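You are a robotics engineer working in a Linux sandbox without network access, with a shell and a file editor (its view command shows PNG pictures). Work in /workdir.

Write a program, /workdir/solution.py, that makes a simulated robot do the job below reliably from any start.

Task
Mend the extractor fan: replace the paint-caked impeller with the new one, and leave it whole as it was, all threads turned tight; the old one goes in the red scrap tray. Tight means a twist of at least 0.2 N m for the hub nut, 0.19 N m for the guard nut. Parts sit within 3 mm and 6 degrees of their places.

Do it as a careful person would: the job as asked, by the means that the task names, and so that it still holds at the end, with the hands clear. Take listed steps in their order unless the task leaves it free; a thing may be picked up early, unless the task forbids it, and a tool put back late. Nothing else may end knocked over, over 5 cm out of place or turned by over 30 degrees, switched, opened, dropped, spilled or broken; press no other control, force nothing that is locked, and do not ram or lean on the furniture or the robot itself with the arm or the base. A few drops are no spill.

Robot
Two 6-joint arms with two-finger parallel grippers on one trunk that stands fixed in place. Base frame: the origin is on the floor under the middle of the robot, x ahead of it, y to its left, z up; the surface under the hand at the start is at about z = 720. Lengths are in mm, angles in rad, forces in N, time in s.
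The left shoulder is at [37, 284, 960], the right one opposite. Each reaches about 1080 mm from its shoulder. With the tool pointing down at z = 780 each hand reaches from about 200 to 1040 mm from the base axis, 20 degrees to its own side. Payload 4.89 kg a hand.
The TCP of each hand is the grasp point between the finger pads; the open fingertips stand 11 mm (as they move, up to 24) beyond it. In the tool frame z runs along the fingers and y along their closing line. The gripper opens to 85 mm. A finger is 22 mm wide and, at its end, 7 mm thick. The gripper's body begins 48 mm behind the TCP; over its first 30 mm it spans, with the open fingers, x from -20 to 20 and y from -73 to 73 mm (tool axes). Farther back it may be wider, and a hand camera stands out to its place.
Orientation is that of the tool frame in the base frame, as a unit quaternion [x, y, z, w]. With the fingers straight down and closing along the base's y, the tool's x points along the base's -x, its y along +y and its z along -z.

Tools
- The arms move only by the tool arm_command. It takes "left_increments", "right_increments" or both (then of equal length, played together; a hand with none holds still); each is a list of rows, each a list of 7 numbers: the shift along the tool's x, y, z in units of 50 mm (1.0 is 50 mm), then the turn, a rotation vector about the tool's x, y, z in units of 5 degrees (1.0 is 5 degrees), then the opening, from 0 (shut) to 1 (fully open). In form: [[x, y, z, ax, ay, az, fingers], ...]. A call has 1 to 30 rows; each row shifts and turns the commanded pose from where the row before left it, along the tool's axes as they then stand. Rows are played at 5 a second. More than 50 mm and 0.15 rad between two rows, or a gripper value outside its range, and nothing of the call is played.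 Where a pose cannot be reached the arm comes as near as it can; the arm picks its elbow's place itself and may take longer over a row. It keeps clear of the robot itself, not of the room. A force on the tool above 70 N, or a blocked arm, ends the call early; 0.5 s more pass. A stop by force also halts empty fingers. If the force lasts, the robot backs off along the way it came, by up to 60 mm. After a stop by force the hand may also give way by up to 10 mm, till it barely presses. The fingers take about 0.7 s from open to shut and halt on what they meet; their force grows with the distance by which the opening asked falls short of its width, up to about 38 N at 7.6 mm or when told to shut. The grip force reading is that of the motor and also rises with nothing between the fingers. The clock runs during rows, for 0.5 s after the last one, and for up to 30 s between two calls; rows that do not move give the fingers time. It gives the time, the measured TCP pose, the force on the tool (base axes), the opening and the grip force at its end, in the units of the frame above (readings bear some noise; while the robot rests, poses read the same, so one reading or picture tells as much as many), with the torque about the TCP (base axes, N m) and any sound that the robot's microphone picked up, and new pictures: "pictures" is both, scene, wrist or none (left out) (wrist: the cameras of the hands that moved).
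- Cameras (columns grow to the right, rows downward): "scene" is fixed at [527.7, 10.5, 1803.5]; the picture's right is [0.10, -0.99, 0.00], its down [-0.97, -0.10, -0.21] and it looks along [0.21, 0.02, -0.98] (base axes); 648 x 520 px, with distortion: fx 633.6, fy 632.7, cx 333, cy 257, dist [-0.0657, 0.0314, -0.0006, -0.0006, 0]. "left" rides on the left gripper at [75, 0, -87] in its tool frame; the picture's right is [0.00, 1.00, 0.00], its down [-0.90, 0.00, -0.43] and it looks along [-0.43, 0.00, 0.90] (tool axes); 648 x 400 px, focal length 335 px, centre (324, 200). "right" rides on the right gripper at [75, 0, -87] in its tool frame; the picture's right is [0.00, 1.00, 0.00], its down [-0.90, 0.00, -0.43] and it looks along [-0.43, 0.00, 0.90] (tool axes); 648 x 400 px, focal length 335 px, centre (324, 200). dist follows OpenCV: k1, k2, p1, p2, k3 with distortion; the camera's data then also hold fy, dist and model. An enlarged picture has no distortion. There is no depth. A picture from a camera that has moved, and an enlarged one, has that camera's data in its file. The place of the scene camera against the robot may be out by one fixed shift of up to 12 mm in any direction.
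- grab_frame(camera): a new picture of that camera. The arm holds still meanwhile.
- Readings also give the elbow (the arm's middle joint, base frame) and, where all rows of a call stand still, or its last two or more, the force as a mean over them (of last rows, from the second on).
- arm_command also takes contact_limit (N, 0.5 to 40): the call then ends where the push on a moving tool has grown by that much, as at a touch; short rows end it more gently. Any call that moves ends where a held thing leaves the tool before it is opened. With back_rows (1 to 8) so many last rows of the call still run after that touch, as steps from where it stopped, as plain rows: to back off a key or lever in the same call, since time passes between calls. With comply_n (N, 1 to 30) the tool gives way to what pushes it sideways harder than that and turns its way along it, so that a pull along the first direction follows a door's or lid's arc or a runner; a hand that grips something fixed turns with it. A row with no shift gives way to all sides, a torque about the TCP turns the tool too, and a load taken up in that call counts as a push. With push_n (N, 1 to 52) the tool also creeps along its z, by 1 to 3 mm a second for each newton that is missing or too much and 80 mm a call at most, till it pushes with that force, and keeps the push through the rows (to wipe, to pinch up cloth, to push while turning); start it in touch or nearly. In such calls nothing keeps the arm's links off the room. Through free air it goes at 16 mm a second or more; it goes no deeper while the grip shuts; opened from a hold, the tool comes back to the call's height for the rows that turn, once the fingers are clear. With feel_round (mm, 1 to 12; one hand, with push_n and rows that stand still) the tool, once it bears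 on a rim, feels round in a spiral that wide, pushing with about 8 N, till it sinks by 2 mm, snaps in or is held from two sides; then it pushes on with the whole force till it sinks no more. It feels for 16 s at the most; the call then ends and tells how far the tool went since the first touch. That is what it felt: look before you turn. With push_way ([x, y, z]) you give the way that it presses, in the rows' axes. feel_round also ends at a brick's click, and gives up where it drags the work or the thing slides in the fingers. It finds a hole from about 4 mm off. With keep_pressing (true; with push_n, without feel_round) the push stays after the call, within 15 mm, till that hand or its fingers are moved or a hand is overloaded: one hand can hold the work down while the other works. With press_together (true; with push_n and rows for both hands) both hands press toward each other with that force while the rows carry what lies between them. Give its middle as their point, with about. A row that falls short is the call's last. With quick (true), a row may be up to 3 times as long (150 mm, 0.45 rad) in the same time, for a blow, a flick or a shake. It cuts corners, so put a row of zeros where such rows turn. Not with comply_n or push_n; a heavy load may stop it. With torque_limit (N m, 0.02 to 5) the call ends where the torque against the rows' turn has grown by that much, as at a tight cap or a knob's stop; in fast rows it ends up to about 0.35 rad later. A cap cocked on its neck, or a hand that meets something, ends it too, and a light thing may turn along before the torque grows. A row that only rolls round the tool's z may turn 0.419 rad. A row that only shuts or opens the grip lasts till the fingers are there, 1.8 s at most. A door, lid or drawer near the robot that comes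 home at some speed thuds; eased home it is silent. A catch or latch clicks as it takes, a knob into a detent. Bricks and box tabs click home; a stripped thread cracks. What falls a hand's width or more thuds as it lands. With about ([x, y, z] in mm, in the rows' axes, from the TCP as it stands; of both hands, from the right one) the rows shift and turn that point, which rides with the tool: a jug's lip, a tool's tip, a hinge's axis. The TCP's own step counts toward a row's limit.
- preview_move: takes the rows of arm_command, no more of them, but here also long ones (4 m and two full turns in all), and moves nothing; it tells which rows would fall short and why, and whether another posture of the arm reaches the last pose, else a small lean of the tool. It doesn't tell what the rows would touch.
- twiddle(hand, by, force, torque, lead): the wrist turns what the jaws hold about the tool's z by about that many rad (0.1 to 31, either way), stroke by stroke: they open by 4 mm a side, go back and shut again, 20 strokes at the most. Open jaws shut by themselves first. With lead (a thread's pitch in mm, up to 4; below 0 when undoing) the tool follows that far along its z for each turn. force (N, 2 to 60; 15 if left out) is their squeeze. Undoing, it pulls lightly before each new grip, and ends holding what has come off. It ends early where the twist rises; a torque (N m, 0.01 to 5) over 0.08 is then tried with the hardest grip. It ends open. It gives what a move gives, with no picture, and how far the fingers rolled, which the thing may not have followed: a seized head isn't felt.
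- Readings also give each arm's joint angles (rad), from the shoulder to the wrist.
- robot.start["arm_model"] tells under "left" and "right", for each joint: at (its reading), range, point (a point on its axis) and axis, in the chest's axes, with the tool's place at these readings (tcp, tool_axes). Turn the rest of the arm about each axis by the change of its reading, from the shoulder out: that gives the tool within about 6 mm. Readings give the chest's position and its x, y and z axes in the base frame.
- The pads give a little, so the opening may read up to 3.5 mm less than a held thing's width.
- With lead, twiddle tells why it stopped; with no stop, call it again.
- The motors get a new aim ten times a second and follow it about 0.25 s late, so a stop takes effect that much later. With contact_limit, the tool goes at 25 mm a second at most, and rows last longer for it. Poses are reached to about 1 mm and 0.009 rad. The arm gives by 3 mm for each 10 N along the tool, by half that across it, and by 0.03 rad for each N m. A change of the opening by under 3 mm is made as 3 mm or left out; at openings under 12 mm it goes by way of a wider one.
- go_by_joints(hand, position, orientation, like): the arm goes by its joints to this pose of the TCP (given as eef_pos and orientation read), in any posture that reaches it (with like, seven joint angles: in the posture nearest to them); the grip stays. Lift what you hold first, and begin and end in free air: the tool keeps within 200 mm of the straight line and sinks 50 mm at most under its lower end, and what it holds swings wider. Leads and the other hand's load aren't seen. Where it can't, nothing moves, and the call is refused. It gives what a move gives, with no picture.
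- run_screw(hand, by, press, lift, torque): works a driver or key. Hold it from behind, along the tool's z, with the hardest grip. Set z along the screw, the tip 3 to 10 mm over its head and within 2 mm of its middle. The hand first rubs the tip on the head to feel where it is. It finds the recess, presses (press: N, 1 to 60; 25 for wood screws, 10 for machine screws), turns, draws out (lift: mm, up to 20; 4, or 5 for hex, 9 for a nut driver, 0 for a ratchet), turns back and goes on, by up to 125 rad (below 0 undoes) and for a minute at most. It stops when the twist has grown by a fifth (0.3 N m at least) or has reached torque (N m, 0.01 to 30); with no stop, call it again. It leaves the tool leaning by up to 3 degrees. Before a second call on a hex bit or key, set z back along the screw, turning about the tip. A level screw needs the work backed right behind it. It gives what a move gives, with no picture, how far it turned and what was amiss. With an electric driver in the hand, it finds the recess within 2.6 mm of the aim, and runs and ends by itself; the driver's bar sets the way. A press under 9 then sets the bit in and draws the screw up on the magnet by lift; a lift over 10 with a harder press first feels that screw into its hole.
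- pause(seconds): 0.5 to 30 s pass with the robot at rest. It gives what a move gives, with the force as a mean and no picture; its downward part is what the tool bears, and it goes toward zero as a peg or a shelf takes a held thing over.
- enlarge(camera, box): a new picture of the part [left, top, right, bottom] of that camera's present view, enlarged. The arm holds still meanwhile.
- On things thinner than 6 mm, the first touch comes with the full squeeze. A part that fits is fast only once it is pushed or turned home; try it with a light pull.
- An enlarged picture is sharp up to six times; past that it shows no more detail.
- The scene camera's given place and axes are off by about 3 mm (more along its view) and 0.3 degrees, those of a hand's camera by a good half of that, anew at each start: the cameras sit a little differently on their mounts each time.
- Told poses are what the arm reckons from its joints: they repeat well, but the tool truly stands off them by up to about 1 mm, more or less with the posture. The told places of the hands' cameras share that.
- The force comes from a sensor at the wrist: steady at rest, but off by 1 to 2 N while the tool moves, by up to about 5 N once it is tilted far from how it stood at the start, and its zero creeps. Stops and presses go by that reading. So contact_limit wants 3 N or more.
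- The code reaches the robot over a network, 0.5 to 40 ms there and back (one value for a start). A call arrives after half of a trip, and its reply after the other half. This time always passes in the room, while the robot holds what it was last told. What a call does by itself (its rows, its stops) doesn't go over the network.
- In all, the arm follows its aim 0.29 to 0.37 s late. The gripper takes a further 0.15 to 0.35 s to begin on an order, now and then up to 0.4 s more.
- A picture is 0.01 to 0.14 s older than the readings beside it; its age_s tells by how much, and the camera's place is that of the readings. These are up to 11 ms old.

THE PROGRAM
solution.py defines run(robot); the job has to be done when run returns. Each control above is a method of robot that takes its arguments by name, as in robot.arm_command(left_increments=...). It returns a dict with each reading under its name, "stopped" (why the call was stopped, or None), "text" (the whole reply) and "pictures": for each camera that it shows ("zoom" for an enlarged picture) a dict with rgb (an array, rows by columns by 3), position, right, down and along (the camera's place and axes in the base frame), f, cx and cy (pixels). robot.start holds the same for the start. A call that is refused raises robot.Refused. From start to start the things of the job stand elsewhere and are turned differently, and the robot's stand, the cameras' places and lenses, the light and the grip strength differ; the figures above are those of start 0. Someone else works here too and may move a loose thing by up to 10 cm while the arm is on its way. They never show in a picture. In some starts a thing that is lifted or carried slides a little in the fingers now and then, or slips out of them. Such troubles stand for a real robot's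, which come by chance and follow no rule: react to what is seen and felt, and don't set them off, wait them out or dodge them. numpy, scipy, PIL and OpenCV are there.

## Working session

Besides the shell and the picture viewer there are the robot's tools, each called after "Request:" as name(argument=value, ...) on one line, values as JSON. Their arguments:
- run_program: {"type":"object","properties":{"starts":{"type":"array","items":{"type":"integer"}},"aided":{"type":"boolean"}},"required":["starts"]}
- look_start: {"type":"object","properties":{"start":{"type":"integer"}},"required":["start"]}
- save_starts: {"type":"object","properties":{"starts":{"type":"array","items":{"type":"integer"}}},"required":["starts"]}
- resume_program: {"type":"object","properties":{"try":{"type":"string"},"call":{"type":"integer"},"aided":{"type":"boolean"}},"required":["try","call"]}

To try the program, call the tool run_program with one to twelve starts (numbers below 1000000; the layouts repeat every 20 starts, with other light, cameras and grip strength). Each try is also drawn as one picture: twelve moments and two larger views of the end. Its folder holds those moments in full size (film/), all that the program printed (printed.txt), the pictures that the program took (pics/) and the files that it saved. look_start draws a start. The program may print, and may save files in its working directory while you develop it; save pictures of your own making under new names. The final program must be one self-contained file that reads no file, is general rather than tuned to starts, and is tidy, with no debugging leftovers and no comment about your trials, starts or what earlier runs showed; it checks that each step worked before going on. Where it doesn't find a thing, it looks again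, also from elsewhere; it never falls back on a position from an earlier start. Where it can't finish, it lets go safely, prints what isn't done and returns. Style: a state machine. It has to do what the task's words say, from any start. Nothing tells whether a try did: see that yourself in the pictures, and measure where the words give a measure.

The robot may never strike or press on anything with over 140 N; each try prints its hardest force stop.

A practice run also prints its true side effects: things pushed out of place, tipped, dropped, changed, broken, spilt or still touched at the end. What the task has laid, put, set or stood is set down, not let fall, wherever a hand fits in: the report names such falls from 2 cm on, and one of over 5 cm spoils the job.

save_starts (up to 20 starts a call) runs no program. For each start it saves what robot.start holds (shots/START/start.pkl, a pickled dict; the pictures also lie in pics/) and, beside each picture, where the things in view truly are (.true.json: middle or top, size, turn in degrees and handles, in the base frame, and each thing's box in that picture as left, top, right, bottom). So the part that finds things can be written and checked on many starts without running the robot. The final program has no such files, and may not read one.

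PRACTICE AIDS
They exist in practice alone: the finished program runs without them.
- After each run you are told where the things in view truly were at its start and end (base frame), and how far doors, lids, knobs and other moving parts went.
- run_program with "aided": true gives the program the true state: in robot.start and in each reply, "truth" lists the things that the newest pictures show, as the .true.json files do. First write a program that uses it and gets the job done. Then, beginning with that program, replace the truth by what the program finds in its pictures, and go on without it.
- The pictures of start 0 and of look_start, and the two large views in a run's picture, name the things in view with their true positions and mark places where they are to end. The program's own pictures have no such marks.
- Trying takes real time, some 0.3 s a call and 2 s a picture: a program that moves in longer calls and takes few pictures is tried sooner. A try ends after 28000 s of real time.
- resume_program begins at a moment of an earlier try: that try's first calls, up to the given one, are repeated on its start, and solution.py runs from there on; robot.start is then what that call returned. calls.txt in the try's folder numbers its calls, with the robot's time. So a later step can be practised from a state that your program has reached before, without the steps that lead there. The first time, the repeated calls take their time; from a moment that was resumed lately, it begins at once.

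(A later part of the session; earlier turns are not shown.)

```bash
cd /workdir && for s in 41 42 45 49 54; do echo "------ $s"; grep -n -B5 -A12 "slipped out" runs/022_start$s/log.txt | grep -v "search\|fit follow\|open<\|visit_housing" | cut -c1-175; done | head -170
```

```text
------ 41
208-  #181 r travel<put_aside           t=305.0 n1 [ 824.9 -131.1  860.5] e [-0.3 -0.3 -0.2] [-0.  -0.  -0.1] F [-0.2, -0.3, -0.7] Tz 0.0 gap 25.9 j6 -158 
209-  #182 r roll_to<travel             t=307.1 n7 [ 824.7 -131.1  860.3] e [-0.5 -0.3 -0.4] [ 0.  -0.3  0.3] F [-0.1, -0.7, -0.4] Tz -0.01 gap 25.9 j6 -0 
210-            T guard nut1 (825.0, -131.0, 838.0, 148.0, 0)
211-  #184 r travel<put_aside           t=310.8 n18 [ 684.4 -279.1  767.5] e [128.7 136.4  -0.2] [0.2 0.1 5.5] F [0.3, 0.0, 0.1] Tz 0.01 gap 0.0 j6 -5 
212-            T guard nut1 (715.0, -246.0, 736.0, 169.0, 0)
213:!! SETBACK take off the second guard nut : Setback('the second guard nut slipped out of the fingers')
215-  #186 r release<recover            t=313.1 n1 [ 684.  -279.2  797.1] e [-0.   0.1 -0.3] [-0.1  0.1  0. ] F [-0.2, -0.4, -0.5] Tz 0.0 gap 45.4 j6 -5 
216-== STATE take off the second guard nut call 186 real 403
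220-  #191 r travel<measure             t=321.4 n12 [ 684.  -279.2  822.1] e [-0.   0.4 -0.2] [ 0.  -0.3  0. ] F [-0.1, -0.4, -0.2] Tz -0.01 gap 45.4 j6 -80 
221-  #194 r measure<pick               t=325.3 n11 [ 683.9 -279.5  821.9] e [-0.1  0.1 -0.4] [-0.   0.1 -0.2] F [-0.4, -0.3, 0.1] Tz 0.0 gap 45.4 j6 1 
224-      fit measure<pick GUARD_NUT v [21, 22] [ 679.18 -278.23  743.37    0.    151.68] d [0. 0. 0.] stray 0.00 share 0.00
--
357-            T hub nut (826.0, -45.0, 838.0, -36.0, 0)
358-  #316 r roll_to<travel             t=515.3 n7 [824.8 -44.9 860.4] e [ 0.1 -0.1  0.4] [ 0.2 -0.1  0.2] F [0.1, -0.6, 0.0] Tz 0.01 gap 26.6 j6 -0 
359-            T hub nut (824.0, -45.0, 839.0, -179.0, 0)
360-  #318 r travel<put_aside           t=518.8 n15 [ 621.2 -129.1  827.9] e [65.2 26.4 60.9] [-0.   0.   4.4] F [-0.1, -0.4, 0.3] Tz 0.01 gap 0.0 j6 11 
361-            T hub nut (557.0, -106.0, 728.0, -70.0, 0)
362:!! SETBACK take off the hub nut : Setback('the hub nut slipped out of the fingers')
364-  #320 r release<recover            t=521.1 n1 [ 621.2 -129.   858.2] e [0.2 0.2 0.4] [-0.   0.1 -0. ] F [0.0, -0.7, -0.3] Tz -0.01 gap 44.6 j6 11 
365-== STATE take off the hub nut call 320 real 643
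369-  #325 r travel<measure             t=528.7 n12 [ 620.9 -128.7  883.4] e [0.4 0.6 0.7] [-0.4 -0.  -0.3] F [0.7, -0.6, -0.4] Tz 0.01 gap 44.6 j6 -64 
370-  #328 r measure<pick               t=532.4 n10 [ 620.1 -129.3  882.7] e [-0.4 -0.   0. ] [ 0.1 -0.   0.1] F [0.2, -0.8, 0.1] Tz 0.01 gap 44.6 j6 15 
373-      fit measure<pick HUB_NUT v [39, 40] [ 628.7  -126.68  791.59   11.53  144.23] d [-4.53 -1.08  3.93] stray 6.09 share 0.15
--
498-            T new impeller (561.0, 13.0, 732.0, -172.0, 0)
499-      fit pick<put_on IMPELLER v [67] [565.17  12.59 719.78   0.08 -28.26] d [-0.01 -1.13  0.22] stray 1.37 share 0.86
500-  #451 r lift<bring_to_seat         t=698.1 n4 [565.   13.4 774.2] e [-0.3 -0.2 -0.3] [-0. -0.  0.] F [0.0, -1.0, -0.6] Tz 0.0 gap 0.0 j6 29 
501-            T new impeller (560.0, 17.0, 732.0, -168.0, 0)
502:!! SETBACK put on the new impeller : Setback('the new impeller slipped out of the fingers')
504-  #453 r release<recover            t=700.4 n1 [564.8  13.4 804.3] e [-0.3  0.1 -0.1] [ 0.1 -0.1 -0. ] F [-0.3, -1.0, -0.6] Tz 0.0 gap 44.6 j6 29 
505-== STATE put on the new impeller call 453 real 803
509-  #458 r travel<measure             t=709.0 n13 [564.3  12.9 829. ] e [-0.5  0.5 -0.8] [ 0.2 -0.2 -0.1] F [0.0, -0.8, 0.2] Tz 0.01 gap 58.0 j6 -51 
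510-  #461 r measure<pick               t=712.7 n10 [564.7  12.1 829.7] e [-0.1 -0.3 -0.1] [ 0.1 -0.  -0.2] F [0.2, -0.9, 0.0] Tz 0.0 gap 58.0 j6 29 
513-      fit measure<pick IMPELLER v [69, 70] [564.2   16.64 719.67   0.25 -23.59] d [-0.99  0.1   3.26] stray 3.71 share 0.91
514-  #464 r pick<put_on                t=715.2 n4 [564.6  16.2 772.5] e [ 0.4 -0.4  0. ] [-0.  0. -0.] F [-0.4, -1.2, 0.3] Tz 0.02 gap 58.0 j6 29 
--
693-            T hub nut (608.0, -151.0, 736.0, -121.0, 0)
694-  #630 r lift<bring_to_seat         t=933.9 n2 [ 608.1 -150.6  766.8] e [ 0.1 -0.1 -0.5] [ 0.  0. -0.] F [0.0, -0.4, -0.4] Tz 0.0 gap 27.4 j6 -76 
695-            T hub nut (608.0, -151.0, 745.0, -121.0, 0)
696-  #632 r travel<bring_to_seat       t=936.9 n16 [ 676.9 -117.5  860.6] e [-149.4  -72.8    0.3] [-0.  -0.1 61.8] F [-0.6, -0.6, 0.2] Tz -0.01 gap 0.0 j6 -47 
697-            T hub nut (616.0, -175.0, 728.0, -93.0, 0)
698:!! SETBACK tighten the hub nut : Setback('the hub nut slipped out of the fingers')
700-  #634 r release<recover            t=939.1 n1 [ 677.1 -117.8  890.4] e [ 0.2 -0.4 -0.5] [ 0.1 -0.1  0.2] F [-0.2, -0.7, -0.4] Tz 0.01 gap 45.4 j6 -47 
701-== STATE tighten the hub nut call 634 real 1039
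705-  #639 r travel<measure             t=946.8 n12 [ 676.6 -118.2  914.9] e [-0.1  0.8 -0.6] [ 0.2 -0.3 -0.2] F [0.4, -0.3, 0.1] Tz 0.02 gap 45.4 j6 -65 
706-  #642 r measure<pick               t=950.4 n10 [ 676.9 -119.5  914.5] e [ 0.2 -0.5 -1. ] [ 0.  -0.  -0.1] F [-0.1, -0.4, 0.3] Tz 0.01 gap 45.4 j6 15 
709-      fit measure<pick HUB_NUT v [107, 108] [ 675.56 -128.56  842.93    0.6   -28.25] d [-2.19 -0.05  1.86] stray 3.00 share 0.11
--
733-            T hub nut (617.0, -176.0, 736.0, -93.0, 0)
734-  #668 r lift<bring_to_seat         t=980.1 n2 [ 616.4 -175.9  766.5] e [-0.3 -0.2 -0.7] [-0.1  0.1 -0. ] F [-0.4, -0.6, -0.3] Tz -0.01 gap 28.1 j6 -79 
735-            T hub nut (617.0, -176.0, 745.0, -93.0, 0)
736-  #670 r travel<bring_to_seat       t=983.6 n16 [ 735.6 -101.9  860.1] e [-91.1 -57.4  -0.1] [-0.1  0.1 39.2] F [0.2, -0.9, 0.1] Tz 0.01 gap 0.0 j6 -24 
737-            T hub nut (703.0, -125.0, 736.0, -164.0, 0)
738:!! SETBACK tighten the hub nut : Setback('the hub nut slipped out of the fingers')
740-  #672 r release<recover            t=985.9 n1 [ 735.8 -101.9  889.8] e [ 0.  -0.1 -0.4] [ 0.  -0.1  0. ] F [-0.3, -0.3, -0.2] Tz 0.01 gap 45.4 j6 -24 
741-== STATE tighten the hub nut call 672 real 1078
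745-  #677 r travel<measure             t=991.9 n7 [ 735.1 -103.9  914.8] e [-0.  -0.6 -0.1] [ 0.  -0.3  0.1] F [0.3, -0.4, -0.1] Tz 0.01 gap 45.4 j6 50 
746-  #680 r measure<pick               t=995.5 n10 [ 735.5 -103.1  914.8] e [ 0.4  0.2 -0.1] [ 0.2 -0.  -0.2] F [-0.1, -0.5, -0.1] Tz 0.0 gap 45.4 j6 -30 
749-      fit measure<pick HUB_NUT v [115, 116] [729.19 -96.32 830.7    2.1  -50.93] d [ 0.18  0.06 -0.47] stray 0.64 share 0.12
------ 42
322-  #276 r travel<put_aside           t=459.0 n1 [825.1 -95.6 860.6] e [ 0.1 -0.2  0.2] [ 0.   0.  -0.1] F [0.3, -0.1, -0.5] Tz -0.02 gap 28.1 j6 -157 
323-  #277 r roll_to<travel             t=461.0 n7 [825.2 -95.6 861. ] e [ 0.2 -0.2  0.6] [ 0.4 -0.1  0.4] F [-0.2, -0.4, 0.2] Tz -0.01 gap 27.2 j6 -1 
324-            T hub nut (825.0, -95.0, 839.0, 136.0, 0)
325-  #279 r travel<put_aside           t=465.4 n15 [ 555.8 -205.2  767.2] e [-0.4  0.2 -0.2] [ 0.2 -0.2  0.2] F [-0.1, -0.1, -0.1] Tz -0.01 gap 0.0 j6 9 
326-            T hub nut (606.0, -200.0, 728.0, 84.0, 0)
327:!! SETBACK take off the hub nut : Setback('the hub nut slipped out of the fingers')
329-  #281 r release<recover            t=467.6 n1 [ 556.1 -205.2  797.2] e [0.3 0.  0. ] [-0. -0.  0.] F [-0.3, -0.7, -0.1] Tz -0.01 gap 45.2 j6 9 
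330-== STATE take off the hub nut call 281 real 605
334-  #286 r travel<measure             t=475.9 n12 [ 556.  -204.5  821.9] e [ 0.2  1.  -0.1] [-0.1 -0.2 -0.1] F [0.2, -0.4, 0.0] Tz -0.01 gap 45.2 j6 -71 
335-  #289 r measure<pick               t=479.6 n10 [ 556.1 -205.5  821.7] e [ 0.3  0.  -0.3] [ 0.  -0.3 -0.3] F [-0.6, -0.2, 0.5] Tz -0.01 gap 45.2 j6 9 
338-      fit measure<pick HUB_NUT v [31, 32] [ 550.13 -203.37  747.79    0.    143.98] d [0. 0. 0.] stray 0.00 share 0.00
--
382-      fit pick<take_off_impeller IMPELLER v [42] [826.11 -96.2  755.98   0.07 -90.05] d [-0.28 -0.74  0.06] stray 0.87 share 0.80
383-  #337 r lift<put_aside             t=541.7 n15 [826.4 -96.1 868.5] e [ 0.  -0.2  0.4] [0.1 0.  0. ] F [-0.4, 0.0, -0.7] Tz -0.02 gap 38.0 j6 14 
384-            T paint-caked impeller (825.0, -99.0, 843.0, -90.0, 0)
385-  #339 r travel<put_aside           t=545.2 n14 [613.6 -46.2 851.3] e [ 46.9 -11.1  76.2] [0.  0.1 0. ] F [0.2, 0.1, 0.3] Tz -0.01 gap 0.0 j6 22 
386-            T paint-caked impeller (633.0, -28.0, 734.0, -115.0, 5)
387:!! SETBACK take off the old impeller : Setback('the old impeller slipped out of the fingers')
389-  #341 r release<recover            t=547.6 n1 [613.6 -46.1 881.5] e [ 0.2  0.2 -0.3] [0. 0. 0.] F [0.0, -0.3, -0.4] Tz -0.01 gap 44.8 j6 22 
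390-== STATE take off the old impeller call 341 real 680
394-  #346 r travel<measure             t=555.8 n12 [613.  -46.5 905.7] e [-0.1  0.1 -1.2] [ 0.1 -0.3  0. ] F [0.1, 0.3, -0.3] Tz -0.01 gap 58.9 j6 -58 
395-  #349 r measure<pick               t=559.6 n11 [613.5 -46.3 907. ] e [0.4 0.3 0.1] [-0.1 -0.1  0. ] F [0.1, -0.2, -0.1] Tz -0.02 gap 58.9 j6 23 
398-      fit measure<pick IMPELLER v [44, 45] [ 614.15  -48.02  827.23    1.13 -107.02] d [-0.19 -0.53 -0.2 ] stray 1.68 share 0.14
--
731-            T hub nut (558.0, -202.0, 736.0, 80.0, 0)
732-  #652 r lift<bring_to_seat         t=961.3 n2 [ 557.9 -202.4  767.4] e [-0.3  0.1 -0.3] [ 0.  0. -0.] F [-0.2, -0.2, -0.4] Tz -0.03 gap 27.6 j6 -80 
733-            T hub nut (558.0, -202.0, 745.0, 80.0, 0)
734-  #654 r travel<bring_to_seat       t=965.6 n16 [ 770.7 -116.1  859.7] e [-55.  -22.2  -1. ] [-0.1  0.1 18.4] F [-0.3, 0.0, -0.3] Tz -0.02 gap 0.0 j6 -5 
735-            T hub nut (728.0, -134.0, 736.0, 4.0, 0)
736:!! SETBACK tighten the hub nut : Setback('the hub nut slipped out of the fingers')
738-  #656 r release<recover            t=967.9 n1 [ 770.7 -116.2  888.8] e [-0.  -0.2 -0.8] [ 0.  -0.1  0. ] F [0.1, 0.3, -0.6] Tz -0.01 gap 45.2 j6 -5 
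739-== STATE tighten the hub nut call 656 real 1086
743-  #661 r travel<measure             t=974.6 n13 [ 771.3 -117.7  914.3] e [0.7 0.  0.2] [-0.1  0.3  0. ] F [0.1, 0.1, -0.4] Tz -0.02 gap 45.2 j6 -67 
744-  #664 r measure<pick               t=978.5 n11 [ 770.8 -118.1  914.7] e [ 0.2 -0.4  0.6] [ 0.4 -0.1 -0.2] F [-0.3, 0.4, -0.2] Tz -0.01 gap 45.2 j6 13 
747-      fit measure<pick HUB_NUT v [111, 112] [ 771.54 -121.14  828.38    1.31  -71.27] d [-0.03 -0.56  0.28] stray 0.63 share 0.40
------ 45
361-      fit pick<scrap_old_impeller IMPELLER v [39] [512.79 -81.84 720.74   0.05 -88.89] d [-1.1  1.5 -0. ] stray 2.79 share 0.89
362-  #322 l lift<scrap_old_impeller    t=528.9 n4 [507.4 -86.9 776.7] e [ 0.2  0.1 -0.7] [ 0. -0. -0.] F [0.6, -0.2, -0.8] Tz -0.01 gap 37.2 j6 -95 
363-            T paint-caked impeller (514.0, -86.0, 749.0, -89.0, 0)
364-  #324 l travel<scrap_old_impeller  t=531.7 n17 [632.   16.8 802.2] e [-213.2 -179.4   -6.3] [0.2 0.2 0.4] F [1.1, 0.7, -0.3] Tz -0.05 gap 0.0 j6 -113 
365-            T paint-caked impeller (584.0, -26.0, 734.0, -89.0, 5)
366:!! SETBACK put the old impeller in the scrap tray : Setback('the old impeller slipped out of the fingers')
368-  #326 l release<recover            t=534.0 n1 [615.5   5.8 824.5] e [-0.1  0.7 -0.1] [ 0.  -0.1 -0. ] F [0.9, 0.3, -0.3] Tz -0.01 gap 45.2 j6 -111 
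369-== STATE put the old impeller in the scrap tray call 326 real 699
371-  #328 l travel<find                t=537.6 n8 [674.9 120.9 902.8] e [ 0.2  0.4 -0. ] [0.  0.2 0.2] F [1.0, -0.2, 0.0] Tz 0.01 gap 85.2 j6 -126 
373-      fit recognise<find TRAY v [40] [851.02 201.27 728.97   0.11  -0.  ] d [ 0.29 -0.92  1.12] stray 1.61 share 1.00
375-  #332 l travel<measure             t=542.7 n9 [621.1 -62.1 861. ] e [-1.   0.1  0.4] [-0.2 -0.1 -0. ] F [0.5, -0.1, 0.5] Tz -0.02 gap 58.5 j6 -107 
376-  #335 l measure<pick               t=544.8 n2 [601.9  -3.7 842.4] e [ 0.5 -0.3  0.2] [ 0.  -0.3 -0.5] F [1.3, -0.6, 0.0] Tz 0.07 gap 58.5 j6 -111 
------ 49
318-  #277 r travel<put_aside           t=472.6 n1 [775.1 -94.8 859.9] e [-0.2  0.1 -0.5] [-0.  0. -0.] F [0.0, 0.3, -0.2] Tz 0.0 gap 28.1 j6 -157 
319-  #278 r roll_to<travel             t=474.6 n7 [775.  -94.8 859.8] e [-0.3  0.1 -0.6] [-0.   0.2  0.3] F [0.2, 0.1, -0.4] Tz -0.01 gap 28.1 j6 -0 
320-            T hub nut (775.0, -95.0, 837.0, 149.0, 0)
321-  #280 r travel<put_aside           t=478.2 n15 [ 571.5 -178.4  828.2] e [65.  26.2 60.8] [ 0.1 -0.1  3.8] F [-0.9, 0.4, 0.6] Tz 0.0 gap 0.0 j6 8 
322-            T hub nut (436.0, -138.0, 728.0, 87.0, 0)
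323:!! SETBACK take off the hub nut : Setback('the hub nut slipped out of the fingers')
325-  #282 r release<recover            t=480.6 n1 [ 571.5 -178.3  858.5] e [ 0.3  0.2 -0.1] [-0.1 -0.  -0. ] F [-0.3, 0.0, -0.5] Tz -0.02 gap 44.7 j6 8 
326-== STATE take off the hub nut call 282 real 639
330-  #287 r travel<measure             t=488.3 n12 [ 571.5 -178.5  882.8] e [-0.3 -0.1 -0.4] [ 0.1 -0.1  0. ] F [0.2, 0.4, -0.2] Tz 0.0 gap 44.7 j6 -69 
331-  #290 r measure<pick               t=492.3 n11 [ 571.5 -178.4  883. ] e [-0.3  0.  -0.2] [ 0.2 -0.1 -0. ] F [-0.7, 0.5, 0.0] Tz 0.03 gap 44.7 j6 12 
334-      fit measure<pick HUB_NUT v [31, 32] [ 580.33 -172.11  794.03    7.32  146.45] d [-3.43 -1.09  3.82] stray 5.25 share 0.17
--
586-            T hub nut (509.0, -203.0, 736.0, 176.0, 0)
587-  #526 r lift<bring_to_seat         t=813.3 n2 [ 508.9 -203.   766.4] e [ 0.1 -0.3 -0.7] [-0.   0.2  0. ] F [-0.3, 0.8, 0.2] Tz 0.0 gap 28.1 j6 -80 
588-            T hub nut (508.0, -203.0, 745.0, 176.0, 0)
589-  #528 r travel<bring_to_seat       t=816.9 n16 [ 658.1 -141.1  860.3] e [-116.7  -47.6    0.2] [-0.1  0.1 39.4] F [-0.4, 0.1, 0.2] Tz -0.01 gap 0.0 j6 -26 
590-            T hub nut (546.0, -149.0, 728.0, 90.0, 180)
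591:!! SETBACK tighten the hub nut : Setback('the hub nut slipped out of the fingers')
593-  #530 r release<recover            t=819.5 n1 [ 658.4 -141.   890.6] e [0.2 0.1 0.2] [ 0.1 -0.2  0. ] F [-0.8, 0.9, 0.3] Tz 0.02 gap 44.7 j6 -26 
594-== STATE tighten the hub nut call 530 real 957
598-  #535 r travel<measure             t=826.6 n12 [ 659.4 -142.   915.3] e [-0.3 -0.4  0. ] [ 0.1 -0.2  0.2] F [0.3, 0.0, 0.8] Tz 0.01 gap 44.7 j6 -67 
599-  #538 r measure<pick               t=830.5 n11 [ 659.8 -141.1  915.1] e [ 0.1  0.5 -0.2] [ 0.3  0.1 -0.2] F [-0.1, 0.5, -0.1] Tz -0.01 gap 44.7 j6 13 
602-      fit measure<pick HUB_NUT v [84, 85] [ 667.57 -135.52  827.01    2.12  -50.75] d [-0.16 -0.63 -1.59] stray 1.72 share 0.17
------ 54
429-      fit pick<put_on IMPELLER v [54] [565.44 -35.69 718.81   0.13  21.18] d [ 0.07 -0.77  0.23] stray 1.13 share 0.81
430-  #385 r lift<bring_to_seat         t=625.1 n4 [565.  -34.9 772.8] e [ 0.  -0.1 -1. ] [-0.1  0.   0. ] F [0.6, 0.5, 0.2] Tz 0.0 gap 37.6 j6 25 
431-            T new impeller (568.0, -38.0, 749.0, -51.0, 0)
432-  #387 r travel<bring_to_seat       t=627.9 n14 [643.3 -52.7 866. ] e [-180.8   40.5   -0.8] [ 0.2  0.2 -0.1] F [0.5, 0.3, 0.3] Tz 0.0 gap 0.0 j6 21 
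433-            T new impeller (611.0, -46.0, 734.0, -59.0, 5)
434:!! SETBACK put on the new impeller : Setback('the new impeller slipped out of the fingers')
436-  #389 r release<recover            t=630.3 n1 [643.1 -53.1 896. ] e [-0.2 -0.3 -0.4] [-0.  -0.2 -0.1] F [-0.4, 0.5, -0.4] Tz 0.0 gap 45.2 j6 21 
437-== STATE put on the new impeller call 389 real 830
441-  #394 r travel<measure             t=638.4 n13 [643.6 -53.7 920.5] e [ 0.1  0.2 -1.2] [-0.3 -0.3  0.2] F [0.1, 0.6, -0.1] Tz 0.01 gap 58.0 j6 -59 
442-  #397 r measure<pick               t=642.3 n11 [643.  -53.8 921.1] e [-0.5  0.1 -0.6] [-0.  -0.1 -0.2] F [0.4, 0.5, -0.1] Tz 0.01 gap 58.0 j6 21 
445-      fit measure<pick IMPELLER v [56, 57] [633.75 -65.49 859.38   0.77  37.87] d [ 0.55  0.25 -0.7 ] stray 2.26 share 0.09
```

```bash
cd /workdir && cat build.sh && wc -l src/*.py && cat src/a_geometry.py src/b_shapes.py
```

```text
#!/bin/bash
# ./build.sh final | dev [extra python line]
cd /workdir
cat src/a_*.py src/b_*.py src/c_*.py src/d_*.py src/e_*.py > solution.py
if [ "$1" = dev ]; then cat src/z_dev.py >> solution.py; echo "$2" >> solution.py; fi
python3 -m py_compile solution.py && python3 -m pyflakes solution.py 2>/dev/null | head
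   78 src/a_geometry.py
  101 src/b_shapes.py
  207 src/c_vision.py
  170 src/d_arm.py
  496 src/e_job.py
   95 src/z_dev.py
 1147 total
from contextlib import suppress
from dataclasses import dataclass
from functools import partial

import cv2
import numpy as np
from scipy.ndimage import maximum_filter1d
from scipy.optimize import least_squares
from scipy.spatial.transform import Rotation

# ---------------------------------------------------------------------------------------------
# Geometry. Poses are 4 x 4 matrices; lengths are in mm and angles in degrees.
# ---------------------------------------------------------------------------------------------

inv = np.linalg.inv


def shift(x=0.0, y=0.0, z=0.0):
    pose = np.eye(4)
    pose[:3, 3] = x, y, z
    return pose


def turn(x=0.0, y=0.0, z=0.0):
    pose = np.eye(4)
    pose[:3, :3] = Rotation.from_rotvec([x, y, z], degrees=True).as_matrix()
    return pose


def nudge(six):
    return shift(*six[:3]) @ turn(*six[3:])


def place(pose):
    return pose[:3, 3].copy()


def rotvec(pose):
    return Rotation.from_matrix(pose[:3, :3]).as_rotvec(degrees=True)


def heading(pose):
    return np.degrees(np.arctan2(pose[1, 0], pose[0, 0]))


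def tilt(pose):
    return np.degrees(np.arccos(np.clip(pose[2, 2], -1, 1)))


def level(pose):
    return shift(*place(pose)) @ turn(z=heading(pose))


def apply(pose, points):
    return np.asarray(points, float) @ pose[:3, :3].T + pose[:3, 3]


def apart(a, b):
    """Distance between two poses as seen from above."""
    return np.hypot(*(a[:2, 3] - b[:2, 3]))


def line(start, goal, pace):
    """Poses from after start up to goal, at most pace and 8 degrees apart."""
    offset, swing = place(goal) - place(start), rotvec(inv(start) @ goal)
    count = int(max(np.linalg.norm(offset) / pace, np.linalg.norm(swing) / 8)) + 1
    return [shift(*offset * share) @ start @ turn(*swing * share)
            for share in np.arange(1, count + 1) / count]


def wrap(angle, period=360.0):
    return (angle + period / 2) % period - period / 2


def unit(vectors):
    return vectors / np.maximum(np.linalg.norm(vectors, axis=-1, keepdims=True), 1e-9)


# ---------------------------------------------------------------------------------------------
# Shapes. Each part has its origin under its middle, on what it stands on.
# ---------------------------------------------------------------------------------------------

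STUD_SPAN = 86.0
PLATE_TOP = 4.0
RING_TOP, STUD_TOP = 74.0, 83.0
MOTOR_TOP, SHAFT_TOP = 28.0, 59.0
TAB_TOP, BOSS_TOP = 3.0, 18.0
NUT_TOP, HUB_TOP = 16.0, 24.0
TRAY_FLOOR, TRAY_TOP = 4.0, 30.0


def circle(radius, z, count, x=0.0):
    """Edge points as rows of place and direction."""
    angle = np.linspace(0, 2 * np.pi, count, endpoint=False)
    cos, sin, zero = np.cos(angle), np.sin(angle), np.zeros(count)
    return np.column_stack([x + radius * cos, radius * sin, zero + z, -sin, cos, zero])


def chain(corners, spacing):
    corners = np.array(corners, float)
    rows = []
    for start, end in zip(corners, corners[1:]):
        count = max(1, round(np.linalg.norm(end - start) / spacing))
        rows += [[*(start + (end - start) * (i + 0.5) / count), *unit(end - start)]
                 for i in range(count)]
    return np.array(rows)


def moved(pose, edges):
    return np.hstack([apply(pose, edges[:, :3]), edges[:, 3:] @ pose[:3, :3].T])


def repeated(edges, count):
    return np.vstack([moved(turn(z=360 * i / count), edges) for i in range(count)])


class Shape:
    """The edges of a part, and upright cylinders (x, radius, top) of it that may hide them."""

    def __init__(self, edges, period, solids=()):
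        self.edges = np.vstack(edges)
        self.period = period
        self.solids = solids
        self.radius = np.hypot(*self.edges[:, :2].T).max()

    def shown_to(self, eye):
        points = self.edges[:, :3]
        ray = eye - points
        shown = np.ones(len(points), bool)
        for x, radius, top in self.solids:
            rise = np.clip((top - points[:, 2]) / np.maximum(ray[:, 2], 1), 0, 1)
            path = points[:, :2] + np.linspace(0, 1, 12)[:, None, None] * rise[:, None] * ray[:, :2]
            inside = (np.linalg.norm(path - [x, 0], axis=2) < radius).any(axis=0)
            shown &= ~(inside & (points[:, 2] < top - 2))
        return shown


def stray(shape, a, b):
    """How far the edges of a shape lie apart between two poses, at the most."""
    points = shape.edges[:, :3] if shape.period else [[0, 0, 0], [0, 0, NUT_TOP]]
    return np.linalg.norm(apply(a, points) - apply(b, points), axis=1).max()


def blade_edges():
    half = [(20, 8.6), (49.6, 18.1), (52, 18.3), (55, 17.5), (58.4, 14.5), (60.8, 8.9), (62.1, 2)]
    outline = half + [(u, -v) for u, v in reversed(half)]
    return repeated(chain([(u, v, 8.6 + 0.28 * v) for u, v in outline], 6), 5)


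def box_edges(x, y, z, corner):
    return repeated(np.vstack([chain([(x, corner - y, z), (x, y - corner, z)], 6),
                               chain([(x - corner, y, z), (corner - x, y, z)], 6)]), 2)


def nut_edges(radius):
    return np.vstack([circle(3.0, NUT_TOP, 24), circle(radius, NUT_TOP, 36)])


def on_studs(edges, z):
    return repeated(moved(shift(STUD_SPAN, 0, z), edges), 2)


PLATE_EDGES = box_edges(100, 80, PLATE_TOP, 3)
TAB_EDGES = np.vstack([circle(4.0, TAB_TOP, 20),
                       chain([(-10, 10, TAB_TOP), (12, 10, TAB_TOP), (12, -10, TAB_TOP),
                              (-10, -10, TAB_TOP)], 4)])
HOUSING_SOLIDS = [(0, 76, RING_TOP + 5), (STUD_SPAN, 16, RING_TOP + 10),
                  (-STUD_SPAN, 16, RING_TOP + 10)]

CLOSED_FAN = Shape([PLATE_EDGES, on_studs(nut_edges(12.0), RING_TOP + TAB_TOP)], 180, HOUSING_SOLIDS)
BASE_PLATE = Shape([PLATE_EDGES], 180, HOUSING_SOLIDS)
GUARD = Shape([on_studs(TAB_EDGES, 0), circle(17.5, BOSS_TOP, 40)], 180, [(0, 21, BOSS_TOP)])
GUARD_NUT = Shape([nut_edges(12.0)], None)
HUB_NUT = Shape([nut_edges(13.0)], None)
IMPELLER = Shape([blade_edges(), circle(4.3, HUB_TOP, 24), circle(19, HUB_TOP, 40)], 72,
                 [(0, 20, HUB_TOP)])
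TRAY = Shape([box_edges(82, 82, TRAY_TOP, 12)], 90)
```

```bash
cd /workdir && cat src/c_vision.py
```

```text
# ---------------------------------------------------------------------------------------------
# Vision: a coarse search for a shape on a level plane, then a fit of its edges in the picture.
# ---------------------------------------------------------------------------------------------

MOUNT_SLACK = (2, 2, 2, 0.25, 0.25, 0.25)
ROUGH = (5, 5, 5, 1, 1, 3)
BRIGHTNESS_AND_HUE = np.array([[1 / 3, 1 / 3, 1 / 3], [0.8, -0.8, 0], [0, -0.8, 0.8]], np.float32)


def finger_reach(gap):
    """How far the fingertips stand beyond the TCP at this opening."""
    return np.interp(gap, [0, 26, 38, 47, 60, 85], [24.3, 23.8, 22.8, 21.4, 18.9, 11])


def finger_outlines(tip, half):
    """Pad, finger and knuckle, each as its half width and its corners in the tool's y and z."""
    return [(11, [(half - 1, tip), (half + 8, tip), (half - 1, tip - 42), (half + 8, tip - 42)]),
            (7, [(half, tip - 11), (half + 14, tip - 11), (half + 16, tip - 42), (half, tip - 42)]),
            (15, [(half - 1, tip - 42), (half + 20, tip - 39), (65, -62), (12 + half / 2, -62)])]


def told_camera(picture):
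    camera = shift(*picture["position"])
    axes = np.column_stack([picture[name] for name in ("right", "down", "along")])
    camera[:3, :3] = Rotation.from_matrix(axes).as_matrix()
    return camera


class View:
    """A hand camera's picture, with the camera's pose and a mask of what the fingers hide."""

    def __init__(self, picture, tool, gap, mount):
        self.rgb = np.asarray(picture["rgb"], np.float32)
        self.image = cv2.GaussianBlur(self.rgb @ BRIGHTNESS_AND_HUE.T, (0, 0), 0.8)
        self.focal = picture["f"]
        self.centre = np.array([picture["cx"], picture["cy"]]) - 0.5
        self.tool, self.camera = tool, tool @ mount
        self.world = inv(self.camera)
        self.open = np.ones(self.rgb.shape[:2], np.float32)
        for x, corners in finger_outlines(finger_reach(gap), gap / 2):
            for side in (1, -1):
                self.cover(apply(tool, [(u, side * y, z) for y, z in corners for u in (x, -x)]))

    def cover(self, points):
        """Mask what a convex body with these corners hides."""
        cv2.fillConvexPoly(self.open, cv2.convexHull(self.project(points).astype(np.int32)), 0)

    def is_red(self, points):
        pixels = self.project(points)[None]
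        red, green, blue = self.sample(self.rgb, pixels)[self.shows(pixels)].T
        return bool(2 * np.sum(red > 1.5 * np.maximum(green, blue)) > len(red))

    def project(self, points):
        local = apply(self.world, points)
        return self.focal * local[..., :2] / np.maximum(local[..., 2:], 1) + self.centre

    @staticmethod
    def sample(image, pixels):
        return cv2.remap(image, pixels.astype(np.float32), None, cv2.INTER_LINEAR)

    def shows(self, pixels):
        return self.sample(self.open, pixels) > 0.99

    def scale(self, points):
        """Pixels to the mm at these points."""
        return self.focal / np.maximum(apply(self.world, points)[..., 2], 1)

    def edge_map(self, centre, count, cell):
        """Edge directions (as doubled angles) on a level grid about centre, and what is in view."""
        steps = (np.arange(2 * count + 1) - count) * cell
        grid = centre + np.stack(np.broadcast_arrays(steps[:, None], steps, 0.0), axis=-1)
        pixels = self.project(grid)
        blur = max(0.5 * cell * self.scale(centre), 0.3)
        flat = self.sample(cv2.GaussianBlur(self.image, (0, 0), blur), pixels)
        flat /= np.maximum(cv2.blur(flat[..., :1], (5, 5))[..., None], 0) + 25
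        dx, dy = (cv2.Sobel(flat, -1, *order, scale=1 / 8) for order in ((0, 1), (1, 0)))
        xx, yy, xy = (dx * dx).sum(-1), (dy * dy).sum(-1), (dx * dy).sum(-1)
        shown = cv2.erode(self.shows(pixels).astype(np.float32), np.ones((3, 3)))
        weight = shown / (xx + yy + 0.02 ** 2)
        return (yy - xx) * weight, -2 * xy * weight, shown


def search(view, shape, near, radius, swing=180):
    """The best level poses of a shape within radius of a pose, turned by swing at the most."""
    cell = float(np.clip(shape.radius / 20, 0.6, 2.0))
    reach, margin = int(radius / cell) + 1, int(shape.radius / cell) + 2
    heights = np.round(shape.edges[:, 2] / 4) * 4
    maps = {h: view.edge_map(place(near) + [0, 0, shape.edges[heights == h, 2].mean()],
                             reach + margin, cell) for h in set(heights)}
    span = min(swing, shape.period / 2) if shape.period else 0
    turns = np.linspace(-span, span, 1 + 2 * round(np.radians(span) * shape.radius / (2.4 * cell)))
    size = 2 * reach + 1
    best, best_heading = np.full((size, size), -1.0), np.zeros((size, size))
    for angle in heading(near) + turns:
        edges = moved(turn(z=angle), shape.edges)
        doubled = 2 * np.arctan2(edges[:, 4], edges[:, 3])
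        total, seen = np.zeros((2, size, size), np.float32)
        shown = shape.shown_to(place(inv(shift(*place(near)) @ turn(z=angle)) @ view.camera))
        corners = np.round(edges[:, :2] / cell).astype(int) + margin
        for (i, j), h, way in zip(corners[shown], heights[shown], doubled[shown]):
            cos, sin, visible = (layer[i:i + size, j:j + size] for layer in maps[h])
            total += cos * np.float32(np.cos(way)) + sin * np.float32(np.sin(way))
            seen += visible
        score = total / np.maximum(seen, 0.6 * shown.sum())
        best_heading[score > best] = angle
        best = np.maximum(best, score)
    found = []
    for _ in range(4):
        i, j = np.unravel_index(best.argmax(), best.shape)
        offset = shift((i - reach) * cell, (j - reach) * cell)
        found.append((best[i, j], offset @ shift(*place(near)) @ turn(z=best_heading[i, j])))
        cv2.circle(best, (int(j), int(i)), max(margin // 2, 3), -1, -1)
    return found


def triangulate(views, poses, height):
    """The last pose, moved to where the rays to a point at this height in each pose cross."""
    points = [apply(pose, [0, 0, height]) for pose in poses]
    rays = [unit(point - place(view.camera)) for view, point in zip(views, points)]
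    across = [np.eye(3) - np.outer(ray, ray) for ray in rays]
    crossing = np.linalg.solve(sum(across), sum(a @ point for a, point in zip(across, points)))
    return shift(*crossing - points[-1]) @ poses[-1]


class Edges:
    """Where a view shows the edges of a shape, looked for within reach of a supposed pose."""

    def __init__(self, view, shape, pose, reach):
        local = shape.edges[shape.shown_to(place(inv(pose) @ view.camera))]
        edges = moved(pose, local)
        pixels, scale = view.project(edges[:, :3]), view.scale(edges[:, :3])
        normal = unit(view.project(edges[:, :3] + 0.1 * edges[:, 3:]) - pixels)[:, ::-1] * [1, -1]
        span = max(reach * np.median(scale), 2.0)
        steps = np.arange(-span - 1, span + 1.01, 0.5)
        lines = pixels[:, None] + steps[:, None] * normal[:, None]
        beside = normal[:, None, ::-1] * [1, -1]
        profile = sum(view.sample(view.image, lines + k * beside) for k in (-1.5, 0, 1.5)) / 3
        slope = np.linalg.norm(profile[:, 2:] - profile[:, :-2], axis=-1)
        strength = slope / (profile[:, 1:-1, 0] + 25)
        peak = (slope[:, 1:-1] >= slope[:, :-2]) & (slope[:, 1:-1] > slope[:, 2:])
        merit = peak * np.sqrt(strength[:, 1:-1]) * np.exp(-(steps[2:-2] / span) ** 2)
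        rows, at = np.arange(len(edges)), merit.argmax(axis=1) + 1
        before, top, after = (slope[rows, at + k] for k in (-1, 0, 1))
        fine = 0.25 * (after - before) / np.maximum(2 * top - before - after, 1e-6)
        visible = view.shows(lines).all(axis=1)
        keep = visible & (merit.max(axis=1) > 0.1)
        self.view, self.visible = view, visible.sum()
        self.points, self.normal, self.scale = local[keep, :3], normal[keep], scale[keep]
        self.pixels = pixels[keep] + (steps[at + 1] + fine)[keep, None] * normal[keep]
        self.noise = np.maximum(0.15, 0.4 / self.scale)

    def misfit(self, pose):
        """How far each edge lies from where this pose puts it, in units of its noise."""
        error = self.view.project(apply(pose, self.points)) - self.pixels
        return (error * self.normal).sum(axis=1) / self.scale / self.noise


def soften(misfit, width):
    """Residuals whose squares level off beyond width, so that stray edges count little."""
    return 0.5 * misfit / np.sqrt(1 + (misfit / width) ** 2)


def fit(views, shape, guess, slack, reaches=(2.5, 1.2, 0.7)):
    """The pose near a guess that suits the views best, and the share of edges that bear it out.

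    slack holds the standard deviations of the guess: three shifts, three turns.
    """
    slack, change, pose = np.array(slack, float), np.zeros(6), guess
    for reach in reaches:
        found = [Edges(view, shape, pose, reach) for view in views]

        def residuals(trial):
            trial_pose = guess @ nudge(trial * slack)
            return np.concatenate([soften(e.misfit(trial_pose), 2 * reach) for e in found] + [trial])

        change = least_squares(residuals, change, method="lm").x
        pose = guess @ nudge(change * slack)
    agreeing = sum((np.abs(edges.misfit(pose)) < 2.5).sum() for edges in found)
    visible = sum(edges.visible for edges in found)
    return pose, agreeing / max(visible, 0.25 * len(shape.edges) * len(views))


def calibrate(views, shape, guess, slack):
    """The correction of a camera's mount, and the pose of a shape, on which all views agree."""
    slack, change = np.concatenate([MOUNT_SLACK, slack]), np.zeros(12)

    def outcome(trial):
        return nudge((trial * slack)[:6]), guess @ nudge((trial * slack)[6:])

    def apparent(trial):
        trim, pose = outcome(trial)
        return [view.tool @ inv(view.tool @ trim) @ pose for view in views]

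    def misfits(trial):
        return np.concatenate([edges.misfit(pose) for edges, pose in zip(found, apparent(trial))])

    poses = [fit([view], shape, search(view, shape, guess, 12, 3)[0][1], ROUGH, (3, 1.2))[0]
             for view in views]
    for reach, width in ((0.8, 20), (2.0, 4), (0.8, 1.5)):
        found = [Edges(view, shape, pose, reach) for view, pose in zip(views, poses)]
        change = least_squares(lambda trial: np.append(soften(misfits(trial), width), trial),
                               change, method="lm").x
        poses = apparent(change)
    share = (np.abs(misfits(change)) < 2.5).sum() / max(sum(edges.visible for edges in found), 1)
    return *outcome(change), share
```

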